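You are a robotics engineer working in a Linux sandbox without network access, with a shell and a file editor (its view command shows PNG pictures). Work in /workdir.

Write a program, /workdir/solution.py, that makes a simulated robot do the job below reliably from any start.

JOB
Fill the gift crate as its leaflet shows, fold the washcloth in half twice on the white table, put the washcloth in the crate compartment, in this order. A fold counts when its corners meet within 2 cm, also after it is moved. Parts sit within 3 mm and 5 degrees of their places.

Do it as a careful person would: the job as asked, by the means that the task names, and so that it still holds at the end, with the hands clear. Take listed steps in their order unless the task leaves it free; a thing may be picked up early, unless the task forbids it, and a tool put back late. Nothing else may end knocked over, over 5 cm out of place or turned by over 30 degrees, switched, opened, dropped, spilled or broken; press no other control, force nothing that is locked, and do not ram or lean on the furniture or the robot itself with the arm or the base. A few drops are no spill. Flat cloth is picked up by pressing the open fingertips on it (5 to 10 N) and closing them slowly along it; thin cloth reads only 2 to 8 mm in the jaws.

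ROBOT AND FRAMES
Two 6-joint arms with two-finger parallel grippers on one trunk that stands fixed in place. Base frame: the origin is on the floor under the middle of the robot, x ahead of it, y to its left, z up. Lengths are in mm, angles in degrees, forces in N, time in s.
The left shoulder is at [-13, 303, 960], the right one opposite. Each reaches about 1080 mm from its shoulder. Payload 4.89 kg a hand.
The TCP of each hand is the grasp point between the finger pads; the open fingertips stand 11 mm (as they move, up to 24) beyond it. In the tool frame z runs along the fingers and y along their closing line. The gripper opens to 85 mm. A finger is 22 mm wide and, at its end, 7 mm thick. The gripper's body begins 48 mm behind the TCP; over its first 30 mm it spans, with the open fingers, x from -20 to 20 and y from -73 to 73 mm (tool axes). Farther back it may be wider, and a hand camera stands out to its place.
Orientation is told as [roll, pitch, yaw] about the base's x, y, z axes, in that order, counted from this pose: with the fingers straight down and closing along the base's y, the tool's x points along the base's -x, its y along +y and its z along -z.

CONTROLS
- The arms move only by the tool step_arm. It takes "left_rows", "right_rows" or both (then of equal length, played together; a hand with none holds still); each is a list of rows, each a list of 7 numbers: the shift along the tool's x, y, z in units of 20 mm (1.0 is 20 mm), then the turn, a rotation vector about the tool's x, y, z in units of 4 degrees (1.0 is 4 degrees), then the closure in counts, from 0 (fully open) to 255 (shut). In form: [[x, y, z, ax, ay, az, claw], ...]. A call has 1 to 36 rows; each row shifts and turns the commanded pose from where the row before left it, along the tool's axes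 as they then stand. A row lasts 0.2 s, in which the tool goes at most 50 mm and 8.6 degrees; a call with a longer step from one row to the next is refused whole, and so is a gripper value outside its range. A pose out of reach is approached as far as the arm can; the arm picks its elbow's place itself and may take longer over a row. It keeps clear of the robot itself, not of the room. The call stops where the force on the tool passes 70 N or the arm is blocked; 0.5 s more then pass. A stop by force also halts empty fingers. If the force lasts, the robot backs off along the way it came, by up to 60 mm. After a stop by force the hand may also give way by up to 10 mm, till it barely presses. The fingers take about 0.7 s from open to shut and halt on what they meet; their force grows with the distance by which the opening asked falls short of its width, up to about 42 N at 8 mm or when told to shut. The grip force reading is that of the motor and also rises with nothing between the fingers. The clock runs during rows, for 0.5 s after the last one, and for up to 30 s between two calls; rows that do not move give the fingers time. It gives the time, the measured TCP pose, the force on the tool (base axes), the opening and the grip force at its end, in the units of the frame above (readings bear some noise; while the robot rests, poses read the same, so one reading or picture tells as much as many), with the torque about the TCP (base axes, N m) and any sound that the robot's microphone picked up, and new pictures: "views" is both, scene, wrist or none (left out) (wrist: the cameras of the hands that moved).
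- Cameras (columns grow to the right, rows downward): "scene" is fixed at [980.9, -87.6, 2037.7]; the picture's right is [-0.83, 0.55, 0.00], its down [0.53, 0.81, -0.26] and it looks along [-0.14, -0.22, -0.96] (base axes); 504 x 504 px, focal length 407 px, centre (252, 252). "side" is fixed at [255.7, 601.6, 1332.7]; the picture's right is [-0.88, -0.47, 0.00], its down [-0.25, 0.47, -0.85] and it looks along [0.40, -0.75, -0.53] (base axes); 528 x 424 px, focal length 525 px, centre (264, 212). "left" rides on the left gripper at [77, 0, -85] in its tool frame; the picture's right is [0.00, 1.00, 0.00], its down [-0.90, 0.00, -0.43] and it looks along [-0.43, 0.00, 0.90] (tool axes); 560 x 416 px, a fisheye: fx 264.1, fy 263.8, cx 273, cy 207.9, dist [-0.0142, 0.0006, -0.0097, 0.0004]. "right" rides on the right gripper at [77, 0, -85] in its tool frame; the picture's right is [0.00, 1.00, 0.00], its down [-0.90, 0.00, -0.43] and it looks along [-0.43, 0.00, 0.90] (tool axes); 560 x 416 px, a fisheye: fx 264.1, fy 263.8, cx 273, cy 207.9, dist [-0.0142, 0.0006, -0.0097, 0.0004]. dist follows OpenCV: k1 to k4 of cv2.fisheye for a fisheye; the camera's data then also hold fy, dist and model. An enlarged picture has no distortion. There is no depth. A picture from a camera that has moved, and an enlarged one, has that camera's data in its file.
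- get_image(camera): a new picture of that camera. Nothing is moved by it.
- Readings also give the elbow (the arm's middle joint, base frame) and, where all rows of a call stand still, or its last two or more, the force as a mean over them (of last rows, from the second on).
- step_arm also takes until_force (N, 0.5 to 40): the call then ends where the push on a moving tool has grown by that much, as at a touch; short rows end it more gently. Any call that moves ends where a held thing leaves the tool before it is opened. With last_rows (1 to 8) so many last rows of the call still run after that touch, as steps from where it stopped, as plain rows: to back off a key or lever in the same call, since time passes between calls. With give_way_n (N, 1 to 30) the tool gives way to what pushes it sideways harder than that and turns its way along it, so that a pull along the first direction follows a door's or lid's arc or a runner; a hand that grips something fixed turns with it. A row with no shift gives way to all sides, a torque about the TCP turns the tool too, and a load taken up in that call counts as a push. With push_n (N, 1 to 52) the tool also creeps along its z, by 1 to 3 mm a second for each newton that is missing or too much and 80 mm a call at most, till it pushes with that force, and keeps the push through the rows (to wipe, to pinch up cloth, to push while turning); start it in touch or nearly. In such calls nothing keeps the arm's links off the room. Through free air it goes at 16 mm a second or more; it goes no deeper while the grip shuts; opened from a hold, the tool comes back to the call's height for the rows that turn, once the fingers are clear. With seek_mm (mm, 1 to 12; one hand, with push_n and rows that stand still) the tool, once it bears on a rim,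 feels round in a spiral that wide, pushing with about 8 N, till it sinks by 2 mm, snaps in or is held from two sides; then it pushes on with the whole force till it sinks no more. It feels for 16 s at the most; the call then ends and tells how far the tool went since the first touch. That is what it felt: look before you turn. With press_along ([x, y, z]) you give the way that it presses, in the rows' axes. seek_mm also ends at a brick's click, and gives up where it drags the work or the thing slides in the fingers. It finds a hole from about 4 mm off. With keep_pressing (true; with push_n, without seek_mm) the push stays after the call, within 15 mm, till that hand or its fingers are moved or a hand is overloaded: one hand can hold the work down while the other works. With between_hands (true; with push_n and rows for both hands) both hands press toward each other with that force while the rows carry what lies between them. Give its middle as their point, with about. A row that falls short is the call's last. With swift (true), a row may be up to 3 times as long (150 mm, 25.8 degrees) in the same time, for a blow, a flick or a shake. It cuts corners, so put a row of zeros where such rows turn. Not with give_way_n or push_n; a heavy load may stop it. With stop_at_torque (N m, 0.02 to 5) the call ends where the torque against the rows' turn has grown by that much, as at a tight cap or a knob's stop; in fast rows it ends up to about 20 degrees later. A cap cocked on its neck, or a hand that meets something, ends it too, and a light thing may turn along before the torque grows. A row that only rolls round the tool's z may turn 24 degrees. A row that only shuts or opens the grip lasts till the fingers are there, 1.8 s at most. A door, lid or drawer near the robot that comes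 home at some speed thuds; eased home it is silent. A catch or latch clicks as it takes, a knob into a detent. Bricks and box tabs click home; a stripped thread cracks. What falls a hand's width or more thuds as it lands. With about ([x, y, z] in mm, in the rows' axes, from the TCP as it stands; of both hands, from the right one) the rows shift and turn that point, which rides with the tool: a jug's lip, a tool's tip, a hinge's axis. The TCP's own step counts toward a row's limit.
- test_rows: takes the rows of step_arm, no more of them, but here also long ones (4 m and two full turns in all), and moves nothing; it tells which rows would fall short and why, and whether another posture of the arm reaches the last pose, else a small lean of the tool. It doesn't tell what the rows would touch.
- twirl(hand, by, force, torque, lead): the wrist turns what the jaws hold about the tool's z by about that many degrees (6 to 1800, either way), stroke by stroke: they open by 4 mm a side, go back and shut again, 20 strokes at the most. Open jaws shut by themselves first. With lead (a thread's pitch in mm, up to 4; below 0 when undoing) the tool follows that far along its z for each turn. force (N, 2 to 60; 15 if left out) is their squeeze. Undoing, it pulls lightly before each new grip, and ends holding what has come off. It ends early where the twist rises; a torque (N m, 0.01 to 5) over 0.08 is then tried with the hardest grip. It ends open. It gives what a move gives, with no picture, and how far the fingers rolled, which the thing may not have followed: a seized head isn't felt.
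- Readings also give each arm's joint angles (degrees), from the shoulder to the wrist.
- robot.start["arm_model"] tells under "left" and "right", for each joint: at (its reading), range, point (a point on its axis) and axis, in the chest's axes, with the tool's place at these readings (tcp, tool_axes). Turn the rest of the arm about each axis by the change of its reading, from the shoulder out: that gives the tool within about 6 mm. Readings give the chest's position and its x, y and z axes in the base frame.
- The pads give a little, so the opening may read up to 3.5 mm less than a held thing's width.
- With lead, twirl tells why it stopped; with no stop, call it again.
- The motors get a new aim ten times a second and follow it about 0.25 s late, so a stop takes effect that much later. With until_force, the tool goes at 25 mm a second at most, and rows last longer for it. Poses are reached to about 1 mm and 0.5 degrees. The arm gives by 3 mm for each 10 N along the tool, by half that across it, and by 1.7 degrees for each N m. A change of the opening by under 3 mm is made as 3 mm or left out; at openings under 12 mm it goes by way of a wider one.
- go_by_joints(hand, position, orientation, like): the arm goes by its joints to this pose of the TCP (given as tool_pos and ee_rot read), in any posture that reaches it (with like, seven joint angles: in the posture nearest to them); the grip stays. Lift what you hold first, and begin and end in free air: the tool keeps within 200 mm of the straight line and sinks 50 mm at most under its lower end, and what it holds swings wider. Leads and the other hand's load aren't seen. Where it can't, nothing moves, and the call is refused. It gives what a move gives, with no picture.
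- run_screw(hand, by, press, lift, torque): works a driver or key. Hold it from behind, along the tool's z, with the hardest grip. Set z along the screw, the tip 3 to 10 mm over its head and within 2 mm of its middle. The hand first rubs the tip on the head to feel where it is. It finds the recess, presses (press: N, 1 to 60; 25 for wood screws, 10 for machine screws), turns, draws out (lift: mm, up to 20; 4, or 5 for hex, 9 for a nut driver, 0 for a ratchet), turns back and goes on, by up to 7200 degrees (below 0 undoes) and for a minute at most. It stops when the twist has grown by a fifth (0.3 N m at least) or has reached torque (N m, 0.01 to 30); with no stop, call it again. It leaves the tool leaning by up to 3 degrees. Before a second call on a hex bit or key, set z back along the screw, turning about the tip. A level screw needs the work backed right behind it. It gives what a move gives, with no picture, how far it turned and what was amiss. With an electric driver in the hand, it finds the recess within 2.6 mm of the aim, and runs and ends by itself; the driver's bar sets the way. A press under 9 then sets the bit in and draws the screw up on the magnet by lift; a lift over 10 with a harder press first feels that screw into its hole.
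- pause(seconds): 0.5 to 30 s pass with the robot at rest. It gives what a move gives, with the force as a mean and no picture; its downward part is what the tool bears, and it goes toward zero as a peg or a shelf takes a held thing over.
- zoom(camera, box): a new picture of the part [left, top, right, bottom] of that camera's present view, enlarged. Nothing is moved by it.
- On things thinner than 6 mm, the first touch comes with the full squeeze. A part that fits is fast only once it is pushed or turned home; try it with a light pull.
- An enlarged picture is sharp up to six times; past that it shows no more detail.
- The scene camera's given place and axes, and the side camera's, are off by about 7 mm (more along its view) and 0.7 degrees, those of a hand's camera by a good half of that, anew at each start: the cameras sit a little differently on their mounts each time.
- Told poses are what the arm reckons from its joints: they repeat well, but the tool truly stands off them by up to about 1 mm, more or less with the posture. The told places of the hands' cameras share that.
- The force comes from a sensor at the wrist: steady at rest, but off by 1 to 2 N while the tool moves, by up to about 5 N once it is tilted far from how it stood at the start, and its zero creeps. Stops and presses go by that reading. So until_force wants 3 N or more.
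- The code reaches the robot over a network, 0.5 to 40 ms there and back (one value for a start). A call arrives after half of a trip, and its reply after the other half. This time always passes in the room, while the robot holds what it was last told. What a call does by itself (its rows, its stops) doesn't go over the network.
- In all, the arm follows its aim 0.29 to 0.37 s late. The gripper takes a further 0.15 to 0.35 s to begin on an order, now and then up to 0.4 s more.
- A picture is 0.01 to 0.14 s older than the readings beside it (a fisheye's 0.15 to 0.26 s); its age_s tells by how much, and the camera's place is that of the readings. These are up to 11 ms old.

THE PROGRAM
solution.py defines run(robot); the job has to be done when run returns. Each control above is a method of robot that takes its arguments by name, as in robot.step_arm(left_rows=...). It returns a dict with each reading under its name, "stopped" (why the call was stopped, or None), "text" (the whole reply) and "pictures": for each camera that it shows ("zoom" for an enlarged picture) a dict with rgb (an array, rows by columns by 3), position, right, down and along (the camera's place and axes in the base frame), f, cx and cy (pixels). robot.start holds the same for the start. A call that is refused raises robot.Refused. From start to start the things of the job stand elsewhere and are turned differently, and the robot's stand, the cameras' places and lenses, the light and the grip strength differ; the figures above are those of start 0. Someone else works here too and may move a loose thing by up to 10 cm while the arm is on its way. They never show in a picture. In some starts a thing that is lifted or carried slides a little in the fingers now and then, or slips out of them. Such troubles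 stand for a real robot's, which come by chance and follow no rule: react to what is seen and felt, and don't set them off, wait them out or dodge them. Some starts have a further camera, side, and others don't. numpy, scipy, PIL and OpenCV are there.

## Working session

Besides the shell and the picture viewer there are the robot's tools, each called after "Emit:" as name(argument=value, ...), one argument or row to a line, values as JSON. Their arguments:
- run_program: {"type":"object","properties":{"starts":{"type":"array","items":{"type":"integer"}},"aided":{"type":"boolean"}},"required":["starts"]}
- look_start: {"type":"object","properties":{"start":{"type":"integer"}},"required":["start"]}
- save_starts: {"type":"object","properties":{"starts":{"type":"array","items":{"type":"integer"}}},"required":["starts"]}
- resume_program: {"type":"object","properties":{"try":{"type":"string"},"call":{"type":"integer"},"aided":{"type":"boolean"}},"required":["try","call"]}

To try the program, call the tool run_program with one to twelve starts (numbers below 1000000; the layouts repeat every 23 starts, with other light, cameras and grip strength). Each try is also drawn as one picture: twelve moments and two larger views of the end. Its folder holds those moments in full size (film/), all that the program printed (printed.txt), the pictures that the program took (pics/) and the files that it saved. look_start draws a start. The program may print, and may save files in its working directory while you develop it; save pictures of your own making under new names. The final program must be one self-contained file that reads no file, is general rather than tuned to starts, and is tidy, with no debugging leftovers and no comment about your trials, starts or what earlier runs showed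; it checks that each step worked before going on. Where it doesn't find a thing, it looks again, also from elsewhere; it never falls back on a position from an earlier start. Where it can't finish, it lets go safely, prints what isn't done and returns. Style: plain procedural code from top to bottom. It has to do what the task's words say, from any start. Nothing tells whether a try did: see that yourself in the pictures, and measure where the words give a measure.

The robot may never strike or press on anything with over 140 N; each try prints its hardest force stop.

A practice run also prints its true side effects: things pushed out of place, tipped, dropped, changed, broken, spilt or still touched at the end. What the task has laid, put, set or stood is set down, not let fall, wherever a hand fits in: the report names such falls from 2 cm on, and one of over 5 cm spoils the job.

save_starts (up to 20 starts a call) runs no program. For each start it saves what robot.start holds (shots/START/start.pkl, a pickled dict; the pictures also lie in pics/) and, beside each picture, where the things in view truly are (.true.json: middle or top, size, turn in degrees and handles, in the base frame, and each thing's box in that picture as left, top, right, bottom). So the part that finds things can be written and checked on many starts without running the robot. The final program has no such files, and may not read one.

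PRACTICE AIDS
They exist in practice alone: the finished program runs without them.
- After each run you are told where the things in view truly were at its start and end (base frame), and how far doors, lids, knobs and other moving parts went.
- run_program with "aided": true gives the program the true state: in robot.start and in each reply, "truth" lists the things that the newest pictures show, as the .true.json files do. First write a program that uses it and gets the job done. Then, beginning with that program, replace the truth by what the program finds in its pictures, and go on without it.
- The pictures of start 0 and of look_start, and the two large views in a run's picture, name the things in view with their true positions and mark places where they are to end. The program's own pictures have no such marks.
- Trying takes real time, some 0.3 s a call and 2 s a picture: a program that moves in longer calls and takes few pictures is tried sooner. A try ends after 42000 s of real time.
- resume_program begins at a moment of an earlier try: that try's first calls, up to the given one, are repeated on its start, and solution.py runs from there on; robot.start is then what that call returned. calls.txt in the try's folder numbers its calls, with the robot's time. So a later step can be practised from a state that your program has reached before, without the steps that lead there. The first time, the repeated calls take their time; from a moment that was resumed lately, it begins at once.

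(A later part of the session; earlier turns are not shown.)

```bash
cd /workdir/dev; cat p/d_see.py p/e_fit.py
```

```text
# ---------------------------------------------------------------- pictures

def view_of(picture, name):
    """A picture with its camera's told pose, its colours and edges, and the state of the hand that took it."""
    view = dict(picture, name=name, told=placed(picture['position']))
    view['told'][:3, :3] = np.transpose([picture['right'], picture['down'], picture['along']])
    if name in HANDS:
        view.update(tool=measured(name), width=now[name + '_grip_width'])
    rgb = cv2.GaussianBlur(picture['rgb'].astype(np.float32), (0, 0), 0.6) + 4
    if name not in white:
        pixels = rgb[::3, ::3][rgb[::3, ::3].max(2) < 250]
        white[name] = np.median(pixels[pixels.min(1) > np.percentile(pixels.min(1), 75)], axis=0)
    rgb /= white[name]
    red, blue = np.log(rgb[..., 0] / rgb[..., 1]), np.log(rgb[..., 2] / rgb[..., 1])
    view.update(hue=np.degrees(np.arctan2(blue, red)), strength=np.hypot(red, blue) * (rgb.max(2) > 0.16))
    root = np.sqrt(rgb)
    view['tones'] = np.dstack([root.mean(2), 2 * (root[..., 0] - root[..., 1]), 2 * (root[..., 2] - root[..., 1])])
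    return view


def look(robot, name):
    if name in HANDS:
        robot.pause(seconds=0.5)
    return view_of(note(robot.get_image(camera=name))['pictures'][name], name)


def coloured(view, name):
    low, high, least = COLOUR[name]
    return (((view['hue'] - low) % 360 < high - low) & (view['strength'] > least)).astype(np.float32)


def eye(view):
    return view['told'] @ mount.get(view['name'], np.eye(4))


def project(view, points):
    x, y, z = np.moveaxis(carried(np.linalg.inv(eye(view)), points), -1, 0)
    if 'dist' in view:
        radius = np.hypot(x, y) + 1e-9
        angle = np.minimum(np.arctan2(radius, z), 1.4)
        scale = angle * np.polyval([*view['dist'][::-1], 1], angle ** 2) / radius
    else:
        scale = 1 / np.maximum(z, 1)
    return np.stack([view['cx'] + view['f'] * x * scale, view['cy'] + view.get('fy', view['f']) * y * scale], -1)


def sample(image, pixels):
    flat = pixels.reshape(-1, pixels.shape[-2], 2).astype(np.float32)
    values = cv2.remap(image, flat[..., 0], flat[..., 1], cv2.INTER_LINEAR)
    return values.reshape(pixels.shape[:-1] + image.shape[2:])


def in_sight(view, points):
    """Which points lie inside the picture and not behind the camera's own gripper."""
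    pixels = project(view, points)
    height, width = view['rgb'].shape[:2]
    seen = (np.abs(pixels - [width / 2, height / 2]) < [width / 2 - 5, height / 2 - 5]).all(-1)
    if 'dist' in view:
        seen &= np.linalg.norm(pixels - [view['cx'], view['cy']], axis=-1) < view['f']
    if 'tool' in view:
        to_tool = np.linalg.inv(view['tool'])
        origin = carried(to_tool, eye(view)[:3, 3])
        rays = carried(to_tool, points) - origin
        for plane in (12, 0, -12):
            share = (plane - origin[0]) / np.minimum(rays[..., 0], -1e-6)
            y, z = origin[1] + share * rays[..., 1], origin[2] + share * rays[..., 2]
            finger = (np.abs(y) > view['width'] / 2 - 1) & (z < tip_length(view['width']) + 2)
            finger &= np.abs(y) < view['width'] / 2 + 14 + 0.9 * (tip_length(view['width']) - z)
            seen &= ~((share < 1.02) & (finger | (z < -36)))
    return seen


# ---------------------------------------------------------------- shapes, as edge points with a direction each

def line(a, b, pitch):
    a, b = np.array(a, float), np.array(b, float)
    count = max(2, int(np.linalg.norm(b - a) / pitch))
    points = a + (b - a) * ((np.arange(count) + 0.5) / count)[:, None]
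    return np.hstack([points, np.tile(unit(b - a), (count, 1))])


def oblong(x0, x1, y0, y1, z, pitch):
    corners = [(x0, y0, z), (x1, y0, z), (x1, y1, z), (x0, y1, z)]
    return np.vstack([line(corners[i - 1], corners[i], pitch) for i in range(4)])


def ring(x, y, z, radius, pitch):
    count = int(2 * np.pi * radius / pitch)
    angle = 2 * np.pi * np.arange(count) / count
    cos, sin = np.cos(angle), np.sin(angle)
    return np.column_stack([x + radius * cos, y + radius * sin, z + 0 * cos, -sin, cos, 0 * cos])


def box_edges(x, y, height, origin, outline_only):
    """The edges of a box that can be seen from the origin."""
    centre, half = np.array([0, 0, height / 2]), np.array([x, y, height]) / 2
    edges = []
    for i, j, k in ((0, 1, 2), (1, 2, 0), (2, 0, 1)):
        for a in (-1, 1):
            for b in (-1, 1):
                faces = int(a * (origin - centre)[i] > half[i]) + int(b * (origin - centre)[j] > half[j])
                if faces == 1 or faces == 2 and not outline_only:
                    middle = centre + a * half * np.eye(3)[i] + b * half * np.eye(3)[j]
                    edges.append(line(middle - (half[k] - 2) * np.eye(3)[k], middle + (half[k] - 2) * np.eye(3)[k], 3))
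    return np.vstack(edges)


def drum_edges(drums, origin):
    """The edges of stacked cylinders (bottom, top, radius) that can be seen from the origin."""
    edges = []
    distance = np.hypot(*origin[:2])
    for drum in drums:
        bottom, top, radius = drum
        low, high = ring(0, 0, bottom, radius, 2.5), ring(0, 0, top, radius, 2.5)
        near = low[:, :2] @ origin[:2] > radius ** 2
        if drum is drums[-1]:
            shown = near | (origin[2] > top)
        else:
            shown = ~near & (origin[2] > top)
            for z in drums[-1][:2]:
                ray = high[:, :2] + (origin[:2] - high[:, :2]) * (z - top) / max(origin[2] - top, 1)
                shown &= np.hypot(*ray.T) > drums[-1][2] + 1
        edges += [low[near | (bottom == 0 > origin[2])], high[shown]]
        if distance > radius * 1.2:
            for side in (-1, 1):
                foot = radius * toward(heading(origin) + side * np.degrees(np.arccos(radius / distance)))
                edges.append(line(foot + UP * bottom, foot + UP * top, 2.5 * np.linalg.norm(origin) / distance))
    return np.vstack(edges)


def edges_of(name, origin):
    """A thing's edges in its own axes, as far as they can be seen from the origin."""
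    if name in DRUMS:
        return drum_edges(DRUMS[name], origin)
    if name == 'soap':
        return box_edges(70.6, 43.6, 24.2, origin, True)
    if name == 'dish':
        return np.vstack([box_edges(90, 56, 20, origin, True), oblong(-37, 37, -23.5, 23.5, 20, 3)])
    pockets = [ring(*SEAT[part][:2], 20, SIZE[part][0] / 2 + 1, 5) for part in DRUMS]
    return np.vstack([oblong(-100, 100, -180, 180, 34, 9), oblong(-94, 94, -174, 174, 34, 9), oblong(-69, -11, -120, -28, 20, 5),
                      line((-90, -20, 26), (90, -20, 26), 9), line((-90, -15, 26), (90, -15, 26), 9), *pockets])


def skin_of(name, origin):
    """Points on a thing that show its colour to the origin."""
    if name in ('jar', 'vial'):
        points = np.vstack([ring(0, 0, z, SIZE[name][0] / 2, 5) for z in (3, 8, 36, 41)])[:, :3]
        points = points[unit(origin - points) @ UP < 0.985]
        points = points[np.einsum('ij,ij->i', unit(points * [1, 1, 0]), unit(origin - points)) > 0.17]
        shoulder = ring(0, 0, 46, 12, 3)[:, :3]
        return points if name == 'jar' else np.vstack([points, shoulder[shoulder[:, :2] @ origin[:2] > 0]])
    x, y, height = (200, 360, 20) if name == 'crate' else SIZE[name]
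    share = 0.33 if name == 'tablet' else 0.42
    return np.array([(a * x * share, b * y * share, height) for a in np.linspace(-1, 1, 5) for b in np.linspace(-1, 1, 5)])


def finger_edges(width):
    """The outline of both open fingertips as the hand's camera sees it, in tool axes."""
    edges = []
    for side in (-1, 1):
        inner, outer, tip = side * width / 2, side * (width / 2 + 6), tip_length(width)
        edges += [line((11, inner + side, tip), (11, outer, tip), 0.8), line((10, inner, tip), (-10, inner, tip), 1.5),
                  line((-11, inner, tip - 2), (-11, inner, tip - 30), 2)]
    return np.vstack(edges)

# ---------------------------------------------------------------- fitting shapes to pictures

def normals_of(view, edges):
    pixels = project(view, edges[..., :3])
    along = unit(project(view, edges[..., :3] + 0.5 * edges[..., 3:]) - pixels)
    return pixels, along[..., ::-1] * [1, -1]


def nearest_edges(view, edges, reach):
    """Looks across each edge point for the picture's own edge: its normal, where it lies on that, and its weight."""
    pixels, normals = normals_of(view, edges)
    offsets = np.arange(-reach - 1, reach + 1.01, 0.5)
    across = pixels[:, None] + offsets[:, None] * normals[:, None]
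    profile = sum(sample(view['tones'], across + side * normals[:, None, ::-1] * [1, -1]) for side in (-1, 0, 1)) / 3
    slope = np.linalg.norm(profile[:, 2:] - profile[:, :-2], axis=2)
    peaks = (slope[:, 1:-1] >= slope[:, :-2]) & (slope[:, 1:-1] >= slope[:, 2:])
    best = np.argmax(peaks * slope[:, 1:-1] * np.exp(-(offsets[2:-2] / reach) ** 2), axis=1) + 1
    rows = np.arange(len(best))
    before, top, after = slope[rows, best - 1], slope[rows, best], slope[rows, best + 1]
    offset = offsets[1:-1][best] + 0.25 * (after - before) / np.maximum(2 * top - before - after, 1e-6)
    weight = np.clip((top - 0.006) / 0.025, 0, 1) * peaks.any(1)
    return normals, np.einsum('ij,ij->i', normals, pixels) + np.clip(offset, -reach, reach), weight


def moved_edges(pose, edges):
    return np.hstack([carried(pose, edges[:, :3]), edges[:, 3:] @ pose[:3, :3].T])


def adjust(sights, spread, reaches):
    """Finds the unknowns for which sights(unknowns), a list of (view, edges), lie on the pictures' edges.

    Gives the unknowns and the share of the edge points that found their edge.
    """
    unknowns = np.zeros(len(spread))
    for reach in reaches:
        found = [nearest_edges(view, edges, reach) for view, edges in sights(unknowns)]
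        weight = np.concatenate([each[2] for each in found])

        def misses(values):
            return np.concatenate([np.einsum('ij,ij->i', normals, project(view, edges[:, :3])) - offsets
                                   for (view, edges), (normals, offsets, _) in zip(sights(values), found)])

        miss = misses(unknowns)
        slopes = np.transpose([(misses(unknowns + 0.01 * axis) - miss) / 0.01 for axis in np.eye(len(spread))])
        step = np.zeros(len(spread))
        for _ in range(6):
            trust = weight / (1 + ((miss + slopes @ step) / (reach / 4)) ** 2) ** 2
            prior = np.diag(1 / np.square(spread))
            step = -np.linalg.solve(slopes.T * trust @ slopes + prior, slopes.T * trust @ miss + prior @ unknowns)
        unknowns = unknowns + step
    return unknowns, np.mean((np.abs(miss + slopes @ step) < 1) & (weight > 0.3))


def shifted(pose, plane, change):
    """The pose after a shift in the plane's x and y and a turn about its z."""
    return plane @ placed([change[0], change[1], 0], (0, 0, change[2])) @ np.linalg.inv(plane) @ pose


def solids(apart_from):
    """The crate's pieces and the parts as boxes: the pose of the middle, the half size, and the corners' radius."""
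    boxes = [(world['crate'] @ placed([(x0 + x1) / 2, (y0 + y1) / 2, top / 2]), np.array([x1 - x0, y1 - y0, top]) / 2, 0)
             for x0, x1, y0, y1, top in (CRATE if 'crate' in world else ())]
    for name, size in SIZE.items():
        if name in world and name != apart_from:
            boxes.append((world[name] @ placed(UP * size[2] / 2), np.array(size) / 2, size[0] / 2 * (name in DRUMS)))
    return boxes


def visible(view, name, pose):
    """Those edge and skin points of a thing at that pose which nothing hides from the view."""
    origin = eye(view)[:3, 3]
    local = carried(np.linalg.inv(pose), origin)
    edges, skin = edges_of(name, local), skin_of(name, local)
    points = carried(pose, np.vstack([edges[:, :3], skin]))
    seen = in_sight(view, points)
    for middle, half, rounding in solids(name)[len(CRATE) * (name == 'crate'):]:
        start = carried(np.linalg.inv(middle), origin)
        rays = carried(np.linalg.inv(middle), points) - start + 1e-9
        bounds = np.sort([(side * (half - 0.5 - 0.1 * rounding * (1 - UP)) - start) / rays for side in (-1, 1)], axis=0)
        seen &= bounds[0].max(1) > np.minimum(bounds[1].min(1), 1)
    return edges[seen[:len(edges)]], skin[seen[len(edges):]]


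def colour_at(view, name, pixels):
    return sample(coloured(view, name), pixels).mean(-1) if pixels.shape[-2] > 3 else np.full(pixels.shape[:-2], 0.4)


def fit(view, name, pose, span, turns=(0,), plane=None):
    """Seeks a thing within span of a pose, in a plane (level if none). Gives its pose and how well it fits, 0 to 1."""
    plane = placed(pose[:3, 3]) if plane is None else plane
    if 'tensor' not in view:
        across, down = (cv2.Sobel(view['tones'], cv2.CV_32F, *order, scale=0.25) for order in ((1, 0), (0, 1)))
        view['tensor'] = cv2.GaussianBlur(np.dstack([(a * b).sum(2) for a, b in ((across, across), (across, down), (down, down))]), (0, 0), 0.8)
    pitch = max(span / 24, 1.6 * np.linalg.norm(pose[:3, 3] - eye(view)[:3, 3]) / view['f'])
    steps = pitch * np.arange(-int(span / pitch), int(span / pitch) + 1)
    shifts = np.stack(np.meshgrid(steps, steps), -1).reshape(-1, 2)

    def tracks(points):
        slopes = [(project(view, points + 5 * axis) - project(view, points - 5 * axis)) / 10 for axis in plane[:3, :2].T]
        return project(view, points) + shifts[:, :1, None] * slopes[0] + shifts[:, 1:, None] * slopes[1]

    best = (-1, pose)
    for turn in turns:
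        turned = shifted(pose, plane, (0, 0, turn))
        edges, skin = visible(view, name, turned)
        if len(edges) < 20:
            continue
        edges = moved_edges(turned, edges)[::1 + len(edges) // 160]
        x, y = normals_of(view, edges)[1].T
        slope = (sample(view['tensor'], tracks(edges[:, :3])) * np.column_stack([x * x, 2 * x * y, y * y])).sum(2)
        score = np.tanh(np.sqrt(np.abs(slope)) / 0.05).mean(1) + 0.5 * colour_at(view, name, tracks(carried(turned, skin)))
        if score.max() > best[0]:
            best = (score.max(), shifted(pose, plane, (*shifts[score.argmax()], turn)))
    pose = best[1]
    edges, skin = visible(view, name, pose)
    if len(edges) < 20:
        return pose, 0.0
    change, share = adjust(lambda values: [(view, moved_edges(shifted(pose, plane, values), edges))], (3, 3, 2), (3, 2, 2))
    pose = shifted(pose, plane, change)
    return pose, share * min(1.0, 3 * colour_at(view, name, project(view, carried(pose, skin))))


def plan_view(view, name, middle, half, height, pitch):
    """A level grid round a middle, and how much of the thing's colour the picture shows at each of its points."""
    x, y = np.meshgrid(np.arange(-half[0], half[0], pitch), np.arange(-half[1], half[1], pitch))
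    grid = np.stack([middle[0] + x, middle[1] + y, TABLE + height + 0 * x], -1)
    return grid, sample(coloured(view, name), project(view, grid)) * in_sight(view, grid).astype(np.float32)


def densest(grid, share, radius):
    """The middle and long axis of the patch of that radius with the most colour, and how full it is."""
    density = cv2.GaussianBlur(share, (0, 0), 0.5 * radius / (grid[0, 1, 0] - grid[0, 0, 0]))
    middle = grid.reshape(-1, 3)[density.argmax(), :2]
    if density.max() < 0.03:
        return middle, 0.0, 0.0
    for _ in range(4):
        points = grid[(share > 0.3) & (np.linalg.norm(grid[..., :2] - middle, axis=2) < 1.15 * radius), :2]
        if len(points) < 3:
            return middle, 0.0, 0.0
        middle = points.mean(0)
    return middle, heading(np.linalg.eigh(np.cov(points.T))[1][:, 1]), density.max()


def spot_crate(view):
    middle, angle, full = densest(*plan_view(view, 'crate', (850, -250), (300, 600), 25, 5), 200)
    if full < 0.3:
        return False
    trials = [fit(view, 'crate', placed([*middle, TABLE], (0, 0, angle + turn)), 36, np.arange(-6, 7, 1.5)) for turn in (-90, 90)]
    pose, quality = max(trials, key=lambda trial: trial[1])
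    LOG('crate', view['name'], pose[:2, 3], heading(pose[:, 0]), [t[1] for t in trials])
    if quality > 0.4:
        world['crate'] = pose
    return quality > 0.4


def spot(view, name):
    """Seeks a part on the table or in the crate. If it is seen, its pose is kept."""
    length, width, height = SIZE[name]
    zone = world['crate'][:3, 3] + [-60, 110, 0]
    middle, angle, full = densest(*plan_view(view, name, zone, (200, 450), min(height, 40) / 2, 3), length * 0.6)
    if full == 0:
        return False
    turns = (0,) if name in DRUMS else np.arange(-15, 16, 3)
    pose, quality = fit(view, name, placed([*middle, TABLE], (0, 0, angle)), 26 if name in DRUMS else 12, turns)
    LOG('spot', name, view['name'], pose[:3, 3], round(heading(pose[:, 0]), 1), 'full %.2f q %.2f' % (full, quality))
    if quality > 0.4:
        world[name] = pose
    return quality > 0.4


def calibrate(hand, views):
    """Finds how the hand's camera sits on its mount, from its open fingers and, if it is in the views, the crate."""
    crate = world['crate']
    shapes = [visible(view, 'crate', crate)[0] for view in views[1:]]

    def sights(values):
        edges = [moved_edges(views[0]['tool'], finger_edges(views[0]['width']))]
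        edges += [moved_edges(shifted(crate, crate, values[6:]), shape) for shape in shapes]
        undo = np.linalg.inv(placed(values[:3], values[3:6]))
        return [(view, moved_edges(eye(view) @ undo @ np.linalg.inv(eye(view)), each)) for view, each in zip(views, edges)]

    values, share = adjust(sights, (4, 4, 4, 0.4, 0.4, 0.4, 5, 5, 2), (4, 3, 3, 2, 2, 2) if shapes else (20, 14, 8, 4, 2, 2))
    mount[hand] = mount.get(hand, np.eye(4)) @ placed(values[:3], values[3:6])
    world['crate'] = shifted(crate, crate, values[6:])
    return share
```

```bash
cd /workdir/dev; cat p/f_plan.py p/g_parts.py p/dbg.py p/dbg2.py x2.py off.py
```

```text
# ---------------------------------------------------------------- planning

def clearance(points, apart_from=None):
    """The least distance from the points to the table, the crate, the leaflet behind it and the parts."""
    offset = points - world['crate'][:3, 3]
    gaps = [offset[:, 2].min(), (125 + 0.5 * offset[:, 2] - offset[:, 0]).min()]
    for middle, half, rounding in solids(apart_from):
        beyond = np.abs(carried(np.linalg.inv(middle), points)) - half + rounding * (1 - UP)
        flat = np.linalg.norm(np.maximum(beyond[:, :2], 0), axis=1) + np.minimum(beyond[:, :2].max(1), 0) - rounding
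        gaps.append(np.where((flat > 0) & (beyond[:, 2] > 0), np.hypot(flat, beyond[:, 2]), np.maximum(flat, beyond[:, 2])).min())
    return min(gaps)


def body_points(name):
    return np.array([(a, b, c) for a in (-0.5, 0, 0.5) for b in (-0.5, 0, 0.5) for c in (0, 1)]) * SIZE[name]


def grip_width(name, spin):
    return SIZE[name][1 if spin % 180 == 0 else 0]


def grasp(name, spin, tilt):
    """The tool's frame in the part's axes: turned by spin about the part's upright, and tilted about the closing line."""
    lean = np.radians(abs(tilt))
    beyond = np.clip((GRIP_AT[name] - 10.5 - 11 * np.sin(lean)) / np.cos(lean), 2, 13)
    matrix = frame(tip_pose(UP * GRIP_AT[name], spin, 0, tilt, grip_width(name, spin)))
    return matrix @ placed(UP * beyond)


def room_for(name, tool, width):
    """How well the right hand fits at a place: its clearance, or below zero where it cannot go."""
    pose = pose_of(tool)
    if abs(pose[4]) > 4 or abs(pose[5]) > 50 or not reachable('right', pose) or not reachable('right', pose + 80 * RISE):
        return -1.0
    return min(clearance(carried(tool, hand_points(width)), name), 9) - 0.004 * abs(pose[3])


def best_grasp(name, goal):
    """The best way to take a part and set it at the goal: tool frame at the part, the part's goal, and the grip's width."""
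    best = (-np.inf, None)
    families = [range(0, 360, 15)] if name in DRUMS else [(0, 180), (90, 270)] if name == 'soap' else [(0, 180)]
    for spins in families:
        width = grip_width(name, spins[0])
        for tilt in (0, 15, -15, 30, -30, 45, -45):
            take, spin = max((room_for(name, world[name] @ grasp(name, spin, tilt), min(width + 16, 85)), spin) for spin in spins)
            leave, other = max((room_for(name, goal @ grasp(name, spin, tilt), width + 7), spin) for spin in spins)
            score = take + leave - 0.1 * abs(tilt) - 0.1 * width
            if take > 2.5 and leave > 1 and score > best[0]:
                best = (score, (world[name] @ grasp(name, spin, tilt), other - spin, width), (spin, tilt, take, leave))
    LOG('grasp', name, best[0], best[2:] )
    return best[1]


def seat_of(name):
    return world['crate'] @ placed(SEAT[name], (0, 0, 90))


def free_spot(name):
    """A place in front of the crate with the most room round it."""
    spots = [placed(world['crate'][:3, 3] + [-170, y, 0], (0, 0, 90)) for y in range(-60, 260, 20)]
    return max(spots, key=lambda spot: clearance(carried(spot, ring(0, 0, 0, 45, 10)[:, :3]) + 19 * UP, name) + clearance(carried(spot, [[0, 0, 60]]), name))


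def travel_rise(name, held, start, end):
    """The lowest level over the table at which a held part clears everything between two of its poses."""
    points = np.vstack([carried(held, body_points(name)), hand_points(SIZE[name][1])])
    for level in range(30, 100, 6):
        lifted = [pose + RISE * (TABLE + level - carried(frame(pose) @ held, body_points(name))[:, 2].min()) for pose in (start, end)]
        way = [off_wall('right', lifted[0] + share * (lifted[1] - lifted[0])) for share in np.linspace(0, 1, 16)]
        if min(clearance(carried(frame(pose), points), name) for pose in way) > 10:
            break
    return lifted


# ---------------------------------------------------------------- filling the crate

def go_over(robot, hand, pose, level=885, **options):
    """Takes an empty hand to a pose by way of a level that clears everything on the table."""
    ends = [end + RISE * max(0, level - end[2]) for end in (aim[hand], np.array(pose, float))]
    legs = [leg for leg, last in zip(ends + [pose], [aim[hand]] + ends) if np.abs(leg - last).max() > 0.01]
    return move(robot, *[{hand: leg} for leg in legs or [pose]], step=45, **options)


def viewpoint(target, yaw, distance, tilt=0):
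    """The pose from which a hand's camera has the target in the free part of its picture."""
    pose = np.array([0, 0, 0, yaw, 0, tilt], float)
    pose[:3] = target - carried(frame(pose), np.array([77, 0, -85]) + distance * np.array([-0.26, 0, 0.966]))
    return pose


def find_crate(robot):
    for lookout in (None, (700, -250), (760, -120), (640, -200)):
        if lookout:
            go_over(robot, 'right', np.array([*lookout, 1060, 0, 0, 10.0]), width=85)
        if spot_crate(look(robot, 'right' if lookout else 'scene')):
            return
    raise RuntimeError('the crate is not to be seen')


def survey(robot):
    """Finds the crate, calibrates the right hand's camera on it, and notes where the parts stand."""
    for _ in range(3):
        find_crate(robot)
        middle = world['crate'][:3, 3]
        go_over(robot, 'right', viewpoint(middle + [-50, 0, 0], 0, 380, 5), width=85)
        views = [look(robot, 'right')]
        mount.pop('right', None)
        calibrate('right', views)
        if not spot_crate(views[0]):
            continue
        for yaw in (80, -80):
            go_over(robot, 'right', viewpoint(world['crate'][:3, 3] + [-35, -60, 20], yaw, 260))
            views.append(look(robot, 'right'))
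        quality = calibrate('right', views[:1] + views)
        LOG('calibrated', quality, mount['right'][:3, 3], Rotation.from_matrix(mount['right'][:3, :3]).as_rotvec(degrees=True).round(2).tolist(), world['crate'][:2, 3], heading(world['crate'][:, 0]))
        if quality > 0.65:
            for name in SIZE:
                any(spot(view, name) for view in views)
            return
    raise RuntimeError('the crate cannot be measured')


def find_part(robot, name):
    for offset, yaw in (((-120, 0), 0), ((-100, -150), -60), ((-120, 230), 0), ((-60, -60), 70), ((-100, 120), -60)):
        go_over(robot, 'right', off_wall('right', viewpoint(world['crate'][:3, 3] + [*offset, 0], yaw, 300, 10)), width=85)
        view = look(robot, 'right')
        if spot(view, name):
            return
    raise RuntimeError('the %s is not to be seen' % name)


def track_crate(robot, view):
    """Updates the crate's pose from a close picture, or seeks it anew if it is no longer there."""
    pose, quality = fit(view, 'crate', world['crate'], 4)
    LOG('track crate', pose[:2, 3], round(heading(pose[:, 0]), 2), 'q %.2f' % quality)
    if quality > 0.4:
        world['crate'] = pose
    return quality > 0.4


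def approach(robot, name, goal):
    """Brings the open hand over a part and looks again, till the part is where the hand expects it. Gives the grasp."""
    for _ in range(6):
        if name not in world:
            find_part(robot, name)
        plan, place = best_grasp(name, goal), goal
        if plan is None:
            place = free_spot(name)
            plan = best_grasp(name, place)
        if plan is None:
            raise RuntimeError('the hand does not fit round the %s' % name)
        tool, spin, width = plan
        go_over(robot, 'right', pose_of(tool) + RISE * (SIZE[name][2] - GRIP_AT[name] + 40), width=min(width + 16, 85))
        view, expected = look(robot, 'right'), world.pop(name)
        pose, quality = fit(view, name, expected, 14, (0,) if name in DRUMS else np.arange(-9, 10, 3))
        LOG('close', name, pose[:3, 3], round(heading(pose[:, 0]), 1), 'q %.2f' % quality, TR(name, pose))
        if quality > 0.45:
            world[name] = pose
            tool = pose @ np.linalg.inv(expected) @ tool
            if room_for(name, tool, min(width + 16, 85)) > 1.5:
                return tool, spin, width, place
        else:
            spot(view, name)
    raise RuntimeError('the %s cannot be made out from near' % name)


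def take(robot, name, tool, width):
    """Grips the part. Gives its pose in tool axes, or None if the grip does not read right."""
    pose = pose_of(tool)
    move(robot, {'right': np.array([*pose[:2], aim['right'][2], *pose[3:]])})
    if move(robot, {'right': pose}, step=5, until_force=6):
        grip(robot, ['right'], width - 6)
        if -4.5 < now['right_grip_width'] - width < 2:
            held = np.linalg.inv(tool) @ world[name]
            held[1, 3] = 0
            return held
        grip(robot, ['right'], min(width + 16, 85))
    return None


def check_hold(view, name, held):
    """Measures how the part now sits between the fingers. Gives None if it is not there."""
    tool = view['tool']
    pivot = tool @ placed(UP * 10, (90, 0, 0))
    pose, quality = fit(view, name, tool @ held, 12, np.arange(-16, 17, 4), pivot)
    new = np.linalg.inv(tool) @ pose
    LOG('hold', name, 'shift', new[:3, 3] - held[:3, 3], 'turn', Rotation.from_matrix(new[:3, :3] @ held[:3, :3].T).as_rotvec(degrees=True), 'q %.2f' % quality, TR(name, pose))
    return new if quality > 0.35 else None


def set_down(robot, name, held, goal):
    """Lowers the part to its goal till it bears. Tells whether it went all the way down."""
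    pose = pose_of(goal @ np.linalg.inv(held))
    move(robot, {'right': np.array([*pose[:2], aim['right'][2], *pose[3:]])}, {'right': pose + 10 * RISE}, step=12)
    move(robot, {'right': pose - 3 * RISE}, step=1.5, until_force=4)
    above = now['right_tool_pos'][2] - pose[2]
    if above > 3:
        down = [float(value) for value in -measured('right')[2, :3]]
        rows = [[0, 0, 0, 0, 0, 0, closure(jaws['right'])]] * 4
        note(robot.step_arm(right_rows=rows, push_n=8, seek_mm=5, press_along=down), ['right'])
        LOG('SEEK', above, now['right_tool_pos'], now['stopped'])
        above = now['right_tool_pos'][2] - pose[2]
    LOG('set down', name, 'above %.1f' % above)
    return above < 3


def shift_part(robot, name, target):
    """Takes the part once and sets it down: in its seat, or on a free spot if no one grip serves for both ends."""
    tool, spin, width, goal = approach(robot, name, target)
    held = take(robot, name, tool, width)
    if held is not None:
        turned = placed((0, 0, 0), (0, 0, spin))
        lifted, over = travel_rise(name, held, aim['right'], pose_of(goal @ turned @ np.linalg.inv(held)))
        move(robot, {'right': lifted}, {'right': over}, step=25)
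        view = look(robot, 'right')
        held = check_hold(view, name, held) if now['right_grip_width'] > width - 4.6 else None
    if held is not None:
        if goal is target and track_crate(robot, view):
            goal = seat_of(name)
        set_down(robot, name, held, goal @ turned)
        world[name] = goal
    else:
        world.pop(name)
    grip(robot, ['right'], min(width + 7, 85))
    move(robot, {'right': aim['right'] + RISE * max(60, 850 - aim['right'][2])}, step=20)


def seated(robot, name):
    """Looks whether the part sits in its seat."""
    view = look(robot, 'right')
    track_crate(robot, view)
    seat = seat_of(name)
    pose, quality = fit(view, name, seat, 8, (0,) if name in DRUMS else np.arange(-6, 7, 3))
    off, turn = np.linalg.norm(pose[:2, 3] - seat[:2, 3]), wrapped(heading(pose[:, 0]) - heading(seat[:, 0]))
    LOG('seated?', name, 'off %.1f turn %.1f q %.2f' % (off, turn, quality), TR(name, pose), 'true-seat', TR(name, seat))
    return quality > 0.4 and off < 2.5 and (name in DRUMS or abs(turn) < 3.5)


def put_part(robot, name):
    for _ in range(5):
        shift_part(robot, name, seat_of(name))
        if seated(robot, name):
            world[name] = seat_of(name)
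            return
    raise RuntimeError('the %s does not go into its place' % name)

import os, re, time, pickle
_LOG = open('log.txt', 'w')
np.set_printoptions(suppress=True, precision=1, linewidth=250)
def LOG(*a): print('%.1f' % now.get('clock', 0), *a, file=_LOG, flush=True)
def START(): return int(re.findall(r'start(\d+)', os.getcwd())[0])
def TRUE(r, name): return next((t for t in r.get('truth', []) if name in t['name']), None)
_TN = {'dish': 'dish', 'soap': 'honey', 'jar': 'jar', 'tablet': 'tablet', 'vial': 'vial', 'crate': 'gift crate'}
def TR(name, pose):
    t = TRUE(now, _TN[name])
    if t is None: return ''
    c = pose[:3, 3] + pose[:3, 2] * SIZE[name][2] / 2
    return 'ERR %s %s tilt %s' % ((c - t['centre']).round(1), '' if name in DRUMS else round(wrapped(heading(pose[:, 0]) - t['yaw'], 180), 1), t.get('tilt'))
_look = look
_n = [0]
def look(robot, name, *a, **k):
    v = _look(robot, name, *a, **k)
    _n[0] += 1
    os.makedirs('v', exist_ok=True)
    raw = {q: v[q] for q in v if q not in ('tones', 'hue', 'strength', 'tensor', 'rgb')}
    raw['png'] = cv2.imencode('.png', v['rgb'])[1]
    pickle.dump((raw, {q: now[q] for q in now if q != 'pictures'}, dict(world), dict(mount), dict(white)), open('v/%03d.pkl' % _n[0], 'wb'))
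    LOG('look', _n[0], name)
    return v
def run(robot):
    note(robot.start, HANDS); jaws.update(left=85, right=85)
    go_over(robot, 'left', np.array([480, 220, 1080, 0, 0, 0.0]))
    try:
        survey(robot)
        for name in SIZE: put_part(robot, name)
    except RuntimeError as e:
        print('FAILED', e); LOG('FAILED', e)
import sys, pickle, json, glob, os
sys.path.insert(0,'/workdir/dev')
from vis import grid
_src=''.join(open('/workdir/dev/p/'+f).read() for f in sorted(os.listdir('/workdir/dev/p')) if f[1]=='_')
open('/tmp/_all.py','w').write(_src)
exec(compile(_src,'/tmp/_all.py','exec'))
np.set_printoptions(suppress=True, precision=2, linewidth=220)
def LOG(*a): pass
def truths(k):
    T={}
    for f in glob.glob(f'/workdir/shots/{k%23}/pics/*.true.json'):
        for t in json.load(open(f))['things']: T[t['name']]=t
    return T
def views9(k):
    V=pickle.load(open(f'/workdir/runs/009_start{k}/views.pkl','rb')); out={}
    for n,v in V.items():
        h='left' if n.startswith('cloth') else 'right'
        base=V[n.replace('z','')]
        now[h+'_tool_pos']=base[2][:3,3]; now[h+'_ee_rot']=Rotation.from_matrix(base[2][:3,:3]@DOWN).as_euler('xyz',degrees=True); now[h+'_grip_width']=85.3
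        out[n]=view_of(v[0],h); out[n]['truth']=base[1]
    return out
def draw(view, pts, col=(255,0,0), s=2, im=None):
    im=cv2.resize(view['rgb'],None,fx=s,fy=s,interpolation=cv2.INTER_CUBIC) if im is None else im
    for u in project(view,pts): cv2.circle(im,(int((u[0]+.5)*s),int((u[1]+.5)*s)),1,col,-1)
    return im
def TR(*a): return ''
def recall(run, n):
    raw, nw, w, m, wh = pickle.load(open(f'/workdir/runs/{run}/v/{n:03d}.pkl','rb'))
    for d,s in ((now,nw),(world,w),(mount,m),(white,wh)): d.clear(); d.update(s)
    raw=dict(raw); raw['rgb']=cv2.imdecode(raw.pop('png'),1)
    v=view_of(raw,raw['name']); return v
TN={'dish':'bamboo soap dish','soap':'honey soap','jar':'bath salts jar','tablet':'pink bath tablet','vial':'bath oil vial'}
def true_pose(t,n): return placed(np.array(t['centre'])-[0,0,SIZE[n][2]//2],(0,0,t['yaw']))
def allviews(pat):
    for f in sorted(glob.glob(f'/workdir/runs/{pat}/v/*.pkl')):
        run,i=f.split('/')[3],int(f[-7:-4]); yield run,i,recall(run,i)
```

```bash
cd /workdir/dev; cat lib1.py | head -250; cat e6.py; cat mont.py vis.py; ls /workdir/runs | tail -50 | tr '\n' ' '
```

```text
import time, os, re
import numpy as np, cv2
from scipy.spatial.transform import Rotation as Rot, Slerp
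DOWN = np.diag([-1.0, 1.0, -1.0]); UP = np.array([0, 0, 1.0])
HANDS = ('left', 'right')
AIM, NOW, CL, LAST = {}, {}, {'left': 0, 'right': 0}, {}
LOG = open('log.txt', 'w')
def log(*a):
    print('%.1f' % LAST.get('clock', 0), *a, file=LOG, flush=True)
def START(): return int(re.findall(r'start(\d+)', os.getcwd())[0])
def unit(v):
    v = np.asarray(v, float); return v / np.linalg.norm(v)
def rz(a): return Rot.from_euler('z', a, degrees=True).as_matrix()
def tool(yaw, tilt=0, fwd=0):
    return Rot.from_euler('y', -fwd, degrees=True).as_matrix() @ rz(yaw) @ Rot.from_euler('y', -tilt, degrees=True).as_matrix() @ DOWN
def heading(d): return np.degrees(np.arctan2(d[1], d[0]))
def counts(w): return float(np.clip((85.0 - w) / 85.0 * 255, 0, 255))
def tip(w): return float(np.interp(w, [0, 20, 40, 60, 85], [24, 23.6, 22, 18.5, 11]))
def note(r, sync=()):
    for h in HANDS:
        NOW[h] = (np.array(r[h + '_tool_pos'], float), Rot.from_euler('xyz', r[h + '_ee_rot'], degrees=True).as_matrix() @ DOWN)
        if h in sync: AIM[h] = NOW[h]
    LAST.update(r)
    return r
def rows_for(h, way):
    p, R = AIM[h]; rows = []
    for q, Q, c in way:
        rows.append([float(v) for v in (*(R.T @ (q - p) / 20), *(Rot.from_matrix(R.T @ Q).as_rotvec(degrees=True) / 4), c)])
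        p, R = q, Q
    return rows
def move(robot, legs, step=40, claw=None, sync=False, **kw):
    """legs: list of {hand: (pos, R)}"""
    if isinstance(legs, dict): legs = [legs]
    hands = list(legs[0]); way = {h: [] for h in hands}; at = {h: AIM[h] for h in hands}
    if claw is not None:
        for h in hands: CL[h] = claw
    for leg in legs:
        leg = {h: (np.array(leg[h][0], float), at[h][1] if leg[h][1] is None else leg[h][1]) for h in hands}
        n = max(max(1, int(np.ceil(np.linalg.norm(leg[h][0] - at[h][0]) / step)), int(np.ceil(np.degrees(Rot.from_matrix(at[h][1].T @ leg[h][1]).magnitude()) / 8.4))) for h in hands)
        for h in hands:
            sl = Slerp([0, 1], Rot.from_matrix([at[h][1], leg[h][1]]))
            way[h] += [(at[h][0] + (leg[h][0] - at[h][0]) * t, sl(t).as_matrix(), CL[h]) for t in np.arange(1, n + 1) / n]
        at = leg
    N = len(way[hands[0]]); t = time.time()
    for i in range(0, N, 36):
        k = dict(kw)
        if i + 36 < N: k.pop('views', None)
        r = note(robot.step_arm(**{h + '_rows': rows_for(h, way[h][i:i + 36]) for h in hands}, **k))
        for h in hands: AIM[h] = way[h][i:i + 36][-1][:2]
        short = [l for l in r['text'].split('\n') if 'reach' in l or 'short' in l or 'sound' in l or 'heard' in l]
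        if r['stopped'] or short or sync: note(r, hands)
        if short: log('   !!', short)
        if r['stopped']: break
    for h in hands:
        log(h[0], 'aim', at[h][0].round(1), 'at', r[h + '_tool_pos'], r[h + '_ee_rot'], 'F', r[h + '_force'], 'w', r[h + '_grip_width'], (r['stopped'] or '')[:60], 'n', N, 'real %.0f' % (time.time() - t))
    return r
def truth(r, name):
    return next((t for t in r['truth'] if t['name'] == name), None)
def proj(c, P):
    d = np.asarray(P, float) - c['position']
    x, y, z = d @ c['right'], d @ c['down'], d @ c['along']
    if 'dist' in c:
        r = np.hypot(x, y) + 1e-9; t = np.arctan2(r, z); k = c['dist']
        s = t * (1 + k[0] * t**2 + k[1] * t**4 + k[2] * t**6 + k[3] * t**8) / r
        return np.stack([c['cx'] + c['f'] * x * s, c['cy'] + c['fy'] * y * s], -1)
    return np.stack([c['cx'] + c['f'] * x / z, c['cy'] + c['f'] * y / z], -1)
def zoom_at(robot, cam, P, rad):
    c = robot.start['pictures'][cam]
    u = proj(c, P); h = rad * c['f'] / np.linalg.norm(np.array(P) - c['position'])
    H, W = c['rgb'].shape[:2]
    return robot.zoom(camera=cam, box=[int(max(0, u[0] - h)), int(max(0, u[1] - h)), int(min(W, u[0] + h)), int(min(H, u[1] + h))])
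def ortho(c, ctr, half, z, res=1.0):
    g = np.arange(-half, half, res)
    X, Y = np.meshgrid(ctr[0] + g, ctr[1] + g)
    u = proj(c, np.stack([X, Y, X * 0 + z], -1)).astype(np.float32)
    return cv2.remap(c['rgb'], u[..., 0], u[..., 1], cv2.INTER_LINEAR)
def outline(c, ctr, half=250):
    im = cv2.GaussianBlur(ortho(c, ctr, half, 743).astype(np.float32), (0, 0), 1)
    m = ((im[..., 1] + im[..., 2]) / 2 > 1.3 * im[..., 0] + 3).astype(np.uint8)
    k = max(cv2.findContours(m, cv2.RETR_EXTERNAL, cv2.CHAIN_APPROX_NONE)[0], key=cv2.contourArea)
    return k[:, 0] + np.array(ctr[:2]) - half
def corner_dirs(k, p):
    d = np.linalg.norm(k - p[:2], axis=1)
    n = len(k); i = np.arange(n)
    a, b = k[(i + 25) % n] - k, k[(i - 25) % n] - k
    ang = np.einsum('ij,ij->i', a, b) / np.linalg.norm(a, axis=1) / np.linalg.norm(b, axis=1)
    j = np.argmax(np.where(d < 35, ang, -9))
    return k[j], unit(k[(j + 30) % n] - k[(j + 4) % n]), unit(k[(j - 30) % n] - k[(j - 4) % n])
BASE = {'left': np.array([60., 420, 960]), 'right': np.array([60., -420, 960])}
def stretch(h, p, R):
    s = -1 if h == 'left' else 1
    w = np.array(p) - 242 * R[:, 2] - BASE[h]
    a = np.arctan2(w[1], w[0]) - s * np.arcsin(134 / np.hypot(w[0], w[1]))
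    n = np.array([-np.sin(a), np.cos(a), 0])
    return np.linalg.norm(w - s * 134 * n - 100 * unit(np.cross(R[:, 2], n)))
def reach_tilt(h, p, yaw, lim=800):
    for t in sorted(range(-45, 46, 3), key=abs):
        R = tool(yaw, t)
        if stretch(h, np.array([p[0], p[1], 790]) - 24 * R[:, 2], R) < lim: return t
    return 0
def look(robot, P, rad=200, cams=('scene',), tag=''):
    t = None
    for c in cams:
        if c in robot.start['pictures']:
            try: t = truth(zoom_at(robot, c, P, rad), 'washcloth') or t
            except robot.Refused: pass
    t = t or truth(robot.get_image(camera='left'), 'washcloth') or truth(robot.get_image(camera='right'), 'washcloth')
    own = np.array(t['own_corners'])
    log('   CLOTH', tag, own.astype(int).tolist(), 'open', t['lies_open'], 'top', t['top_z'], {k: v for k, v in t.items() if k not in ('name', 'centre', 'corners', 'top_z', 'own_corners', 'lies_open')})
    return own
def at_tip(p, R): return (np.array(p, float) - 24 * R[:, 2], R)
def tip_of(h): return AIM[h][0] + 24 * AIM[h][1][:, 2]
def pinch(robot, spots, w=36, force=7, rows=8, z=746, lift=20):
    P = {}
    for h, (p, yaw, tilt) in spots.items():
        R = tool(yaw, tilt)
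        P[h] = (np.array([p[0], p[1], z + 11 * np.sin(np.radians(abs(tilt)))]) - tip(w) * R[:, 2], R)
    move(robot, [{h: (P[h][0] + UP * 70, P[h][1]) for h in P}], step=48, claw=counts(w))
    move(robot, [{h: (P[h][0] + UP * 3, P[h][1]) for h in P}], step=25)
    cl = [counts(w)] * 4 + list(np.linspace(counts(w), 255, rows)) + [255] * 4
    for grp in ([list(P)] if all(s[2] == 0 for s in spots.values()) else [[h] for h in P]):
        r = note(robot.step_arm(**{h + '_rows': [[0, 0, 0, 0, 0, 0, float(c)] for c in cl] for h in grp}, push_n=force, press_along=[float(v) for v in P[grp[0]][1].T @ -UP], views='wrist'), grp)
        for h in grp:
            CL[h] = 255
            log('pinched', h, r[h + '_tool_pos'], r[h + '_force'], r[h + '_grip_width'], r[h + '_grip_force'], r['stopped'])
    return move(robot, {h: (AIM[h][0] + UP * (lift + 4), None) for h in P}, step=12, sync=True)
def release(robot, hands, w=30, up=70):
    r = note(robot.step_arm(**{h + '_rows': [[0, 0, 0, 0, 0, 0, counts(w)]] * 3 for h in hands}))
    for h in hands: CL[h] = counts(w)
    move(robot, [{h: (AIM[h][0] + UP * 25, None) for h in hands}], step=12)
    return move(robot, [{h: (AIM[h][0] + UP * up, None) for h in hands}], step=40, views='wrist')
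def axis_rot(ax, deg): return Rot.from_rotvec(unit(ax) * deg, degrees=True).as_matrix()
def rolled(yaw, tilt, roll): return axis_rot(rz(yaw)[:, 0], roll) @ tool(yaw, tilt)
def best_tilt(h, pts, yaw, rolls, lim=800):
    for t in sorted(range(-45, 46, 3), key=abs):
        if all(stretch(h, *at_tip([p[0], p[1], 800], rolled(yaw, t, r))) < lim for p, r in zip(pts, rolls)): return t
    return 0
def pinch1(robot, h, p, yaw, tilt, roll, w, z, bias=0, force=7, rows=8, lift=20):
    R = rolled(yaw, tilt, roll)
    low = 11 * np.sin(np.radians(abs(tilt))) + (w / 2 + 7) * np.sin(np.radians(abs(roll)))
    P = np.array([p[0], p[1], z + low]) - tip(w) * R[:, 2]
    move(robot, {h: (P + UP * 50, R)}, step=48, claw=counts(w))
    move(robot, {h: (P + UP * 3, R)}, step=25)
    d = R.T @ rz(yaw)[:, 1] * bias * (w - 10) / 2 / rows / 20
    rws = [[0, 0, 0, 0, 0, 0, counts(w)]] * 3 + [[*map(float, d), 0, 0, 0, float(c)] for c in np.linspace(counts(w), counts(10), rows + 1)[1:]] + [[0, 0, 0, 0, 0, 0, 255]] * 4
    r = note(robot.step_arm(**{h + '_rows': rws}, push_n=force, press_along=[float(v) for v in R.T @ -UP], views='wrist'), [h])
    CL[h] = 255
    log('pinched', h, r[h + '_tool_pos'], r[h + '_force'], r[h + '_grip_width'], r[h + '_grip_force'], r['stopped'])
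    return move(robot, {h: (AIM[h][0] + UP * (lift + 4), None)}, step=12, sync=True)
SG = {'left': 1, 'right': -1}
def stage1(robot, yc, shear=0, rt=0, twist=0):
    t = truth(robot.start, 'washcloth'); own = np.array(t['own_corners'])
    x0 = truth(robot.start, 'white table')['top'][0] - 350
    k = outline(zoom_at(robot, 'scene', t['centre'], 200)['pictures']['zoom'], t['centre'])
    spots = {}
    for h, i, j in (('left', 3, 2), ('right', 2, 3)):
        _, a, b = corner_dirs(k, own[i])
        if a @ (own[j] - own[i])[:2] < b @ (own[j] - own[i])[:2]: a, b = b, a
        n = unit(b - a * (a @ b))
        p = own[i][:2] + a * 15 + n * 17
        yaw = heading(a)
        if h == 'left' and yaw > 90: yaw -= 360
        spots[h] = (p, yaw, reach_tilt(h, p, yaw) if h == 'left' else rt)
    move(robot, {h: ([spots[h][0][0] - 60, spots[h][0][1] + (60 if h == 'left' else -120), 950], tool(spots[h][1] / 2)) for h in HANDS}, step=48)
    pinch(robot, spots, 44, rows=5)
    def both(x, z, d, fwd, yc=yc): return {h: at_tip([x, yc + SG[h] * d / 2, z], tool(-90 * SG[h], 0, fwd)) for h in HANDS}
    d = 246
    move(robot, [{h: (AIM[h][0] + [-20, 0, 120], None) for h in HANDS}, both(x0 + 220, 1015, d, 25)], step=35)
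    move(robot, [both(x0 + 190, 975, d, 25), both(x0 + 30, 790, d, 25), both(x0 - 20, 765, d, 25)], step=25)
    own = look(robot, [x0 + 120, yc, 750], tag='laid')
    mid = (own[0] + own[1]) / 2 + [0, shear, 0]; L = mid[0] - 39 - (x0 - 20)
    legs = [both(x0 - 20 + f * L, 745 + z, d, fw, yc + f * (mid[1] - yc)) for f, z, fw in ((0.3, 0.3 * L, 15), (0.6, 0.46 * L, 5), (0.85, 0.25 * L, 5))]
    e = unit(own[0] - own[1])
    end = {h: at_tip([*(mid + SG[h] * d / 2 * e)[:2] - [39 + SG[h] * twist, 0], 755], tool(-90 * SG[h], 0, 5)) for h in HANDS}
    move(robot, legs + [end], step=20, views='wrist')
    release(robot, HANDS)
    move(robot, {'left': ([x0 - 50, yc + 300, 980], tool(-45)), 'right': ([x0 + 30, yc - 200, 930], tool(0))}, step=48)
    own = look(robot, [x0 + 170, yc, 750], tag='fold1')
    log('ERR1', own[3] - own[0], own[2] - own[1])
    return own, x0
def report(tag, own):
    D = own[:, None] - own[None]
    log(tag, (own - own[1]).astype(int).tolist(), 'max2d %.0f max3d %.0f' % (np.linalg.norm(D[..., :2], axis=2).max(), np.linalg.norm(D, axis=2).max()))
def run(robot):
    note(robot.start, HANDS)
    A, B = dict(roll=0, bias=0), dict(roll=-10, bias=-1)
    V = [dict(A, sh=-9, rel=0, f2=68, T='ad'), dict(A, sh=-14, rel=0, f2=68, T='be'), dict(B, sh=0, rel=0, f2=68, T='cf'), dict(B, sh=0, rel=45, f2=68, T='da'),
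         dict(B, sh=-9, rel=45, f2=68, T='eb'), dict(A, sh=0, rel=45, f2=45, T='fc'), dict(B, sh=-9, rel=0, f2=45, T='ac'), dict(roll=-25, bias=1, sh=0, rel=45, f2=68, T='bd'),
         dict(roll=-25, bias=-1, sh=0, rel=0, f2=50, T='ce'), dict(mid=85, sh=0, T='ab'), dict(mid=60, sh=0, T='ba'), dict(roll=-10, bias=0, sh=-9, rel=30, f2=50, T='ca')][START() // 23]
    log('VAR', V)
    yc = 10
    own, x0 = stage1(robot, yc, V['sh'])
    A, B = own[0], own[1]
    e = unit((A - B)[:2]); f = np.array([e[1], -e[0]]); yaw = heading(f); h = 'right'
    if 'mid' in V:
        p = (A + B)[:2] / 2 - 60 * f + e * 4
        tl = best_tilt(h, [p], yaw, [0])
        pinch1(robot, h, p, yaw, tl, 0, V['mid'], 750, force=9)
        R = AIM[h][1]
        move(robot, {h: at_tip([*p, 880], R)}, step=15, views='wrist')
        look(robot, [*p, 820], 150, cams=('side',), tag='mid')
        move(robot, [{h: at_tip([*(p + e * 15), 855], R)}, {h: at_tip([*(p + e * 100), 785], R)}, {h: at_tip([*(p + e * 120), 765], R)}], step=12, views='wrist')
    else:
        w, ins = 50, 20
        a, b = A[:2] - V['f2'] * f, B[:2] - V['f2'] * f
        p, q = a - e * ins, b + e * (32 - V['rel'] / 9)
        tl = best_tilt(h, [p, q], yaw, [V['roll'], V['rel']])
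        log('tilt', tl)
        pinch1(robot, h, p, yaw, tl, V['roll'], w, 748, V['bias'])
        L = np.linalg.norm(q - p)
        move(robot, [{h: at_tip([*(p + (q - p) * s), z], rolled(yaw, tl, V['roll'] + (V['rel'] - V['roll']) * min(1, s / 0.6)))} for s, z in ((0.3, 745 + 0.33 * L), (0.6, 745 + 0.46 * L), (0.85, 755 + 0.25 * L), (1, 766))], step=18, views='wrist')
    look(robot, [x0 + 170, yc - 70, 750], 120, cams=('side',), tag='over2')
    release(robot, [h], 40)
    move(robot, {h: ([x0, yc - 220, 950], tool(0))}, step=48)
    own = look(robot, [x0 + 170, yc - 70, 750], 120, cams=('scene', 'side'), tag='fold2')
    report('ERR2', own)
    for T in V['T']:
        C = np.median(own, 0)[:2]; dg = unit(e - f)
        s, yw, w = {'a': (92, 135, 85), 'b': (55, 135, 85), 'c': (32, 135, 80), 'd': (92, 0, 85), 'e': (92, 90, 85), 'f': (92, 45, 85)}[T]
        yw = yaw + (yw - 180 if yw > 90 else yw); p = C + dg * s
        tl = best_tilt(h, [p], yw, [0])
        pinch1(robot, h, p, yw, tl, 0, w, 760 if T != 'c' else 750, force=10)
        z0 = AIM[h][0].copy() - UP * 20
        move(robot, {h: (z0 + UP * (70 if s > 60 else 120), None)}, step=15, views='wrist')
        look(robot, tip_of(h), 130, cams=('side',), tag='up' + T)
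        move(robot, {h: (z0 + UP * 6 - [*(dg * (0 if s > 60 else 25)), 0], None)}, step=12)
        release(robot, [h], 70)
        move(robot, {h: ([x0, yc - 220, 950], tool(0))}, step=48)
        own = look(robot, [x0 + 170, yc - 70, 750], 120, cams=('scene',), tag='after' + T)
        report('ERR3' + T, own)
#!/usr/bin/env python3
"""mont.py out cols size files..."""
import sys, cv2, numpy as np, os
out, cols, size = sys.argv[1], int(sys.argv[2]), int(sys.argv[3])
ims=[]
for f in sys.argv[4:]:
    im=cv2.imread(f)
    s=size/max(im.shape[:2]); im=cv2.resize(im,None,fx=s,fy=s,interpolation=cv2.INTER_AREA)
    cv2.putText(im,'/'.join(f.split('/')[-3::2])[-34:] if len(set(os.path.dirname(x) for x in sys.argv[4:]))>1 else os.path.basename(f),(3,12),0,0.42,(0,0,255),1)
    ims.append(im)
H=max(i.shape[0] for i in ims); W=max(i.shape[1] for i in ims)
ims=[np.pad(i,((0,H-i.shape[0]),(0,W-i.shape[1]),(0,0))) for i in ims]
while len(ims)%cols: ims.append(ims[0]*0)
cv2.imwrite(out,np.vstack([np.hstack(ims[i:i+cols]) for i in range(0,len(ims),cols)]))
import json, numpy as np, cv2
def load(path):
    path=path.replace('.png','').replace('.json','')
    c=json.load(open(path+'.json'))
    for k in ('position','right','down','along'): c[k]=np.array(c[k],float)
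    c['rgb']=cv2.imread(path+'.png')[...,::-1].copy()
    return c
def proj(c, P):
    d = np.asarray(P, float) - c['position']
    x, y, z = d @ c['right'], d @ c['down'], d @ c['along']
    if 'dist' in c:
        r = np.hypot(x, y) + 1e-9; t = np.arctan2(r, z); k = c['dist']
        s = t * (1 + k[0] * t**2 + k[1] * t**4 + k[2] * t**6 + k[3] * t**8) / r
        return np.stack([c['cx'] + c['f'] * x * s, c['cy'] + c['fy'] * y * s], -1)
    return np.stack([c['cx'] + c['f'] * x / z, c['cy'] + c['f'] * y / z], -1)
def ortho(c, ctr, half, z, res=1.0):
    """x up, y left"""
    g=np.arange(half,-half,-res)
    X,Y=np.meshgrid(ctr[0]+g,ctr[1]+g,indexing='ij')
    u=proj(c,np.stack([X,Y,X*0+z],-1)).astype(np.float32)
    return cv2.remap(c['rgb'],u[...,0],u[...,1],cv2.INTER_LINEAR)
def opix(p,ctr,half,res=1.0): return (int((ctr[1]+half-p[1])/res), int((ctr[0]+half-p[0])/res))
def grid(ims,cols,out):
    ims=list(ims)
    H=max(i.shape[0] for i in ims); W=max(i.shape[1] for i in ims)
    ims=[np.pad(i,((0,H-i.shape[0]),(0,W-i.shape[1]),(0,0))) for i in ims]
    while len(ims)%cols: ims.append(ims[0]*0)
    cv2.imwrite(out,np.vstack([np.hstack(ims[i:i+cols]) for i in range(0,len(ims),cols)])[...,::-1])
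003_start0 004_start0 004_start1 004_start2 004_start3 004_start4 004_start5 005_start0 006_start0 006_start1 006_start11 006_start5 006_start7 006_start8 007_start0 007_start1 007_start10 007_start11 007_start23 007_start5 007_start7 007_start8 008_start0 008_start115 008_start138 008_start161 008_start184 008_start207 008_start23 008_start230 008_start253 008_start46 008_start69 008_start92 009_start0 009_start1 009_start10 009_start11 009_start2 009_start3 009_start4 009_start5 009_start6 009_start7 009_start8 009_start9 010_start0 010_start1 010_start10 010_start5 
```

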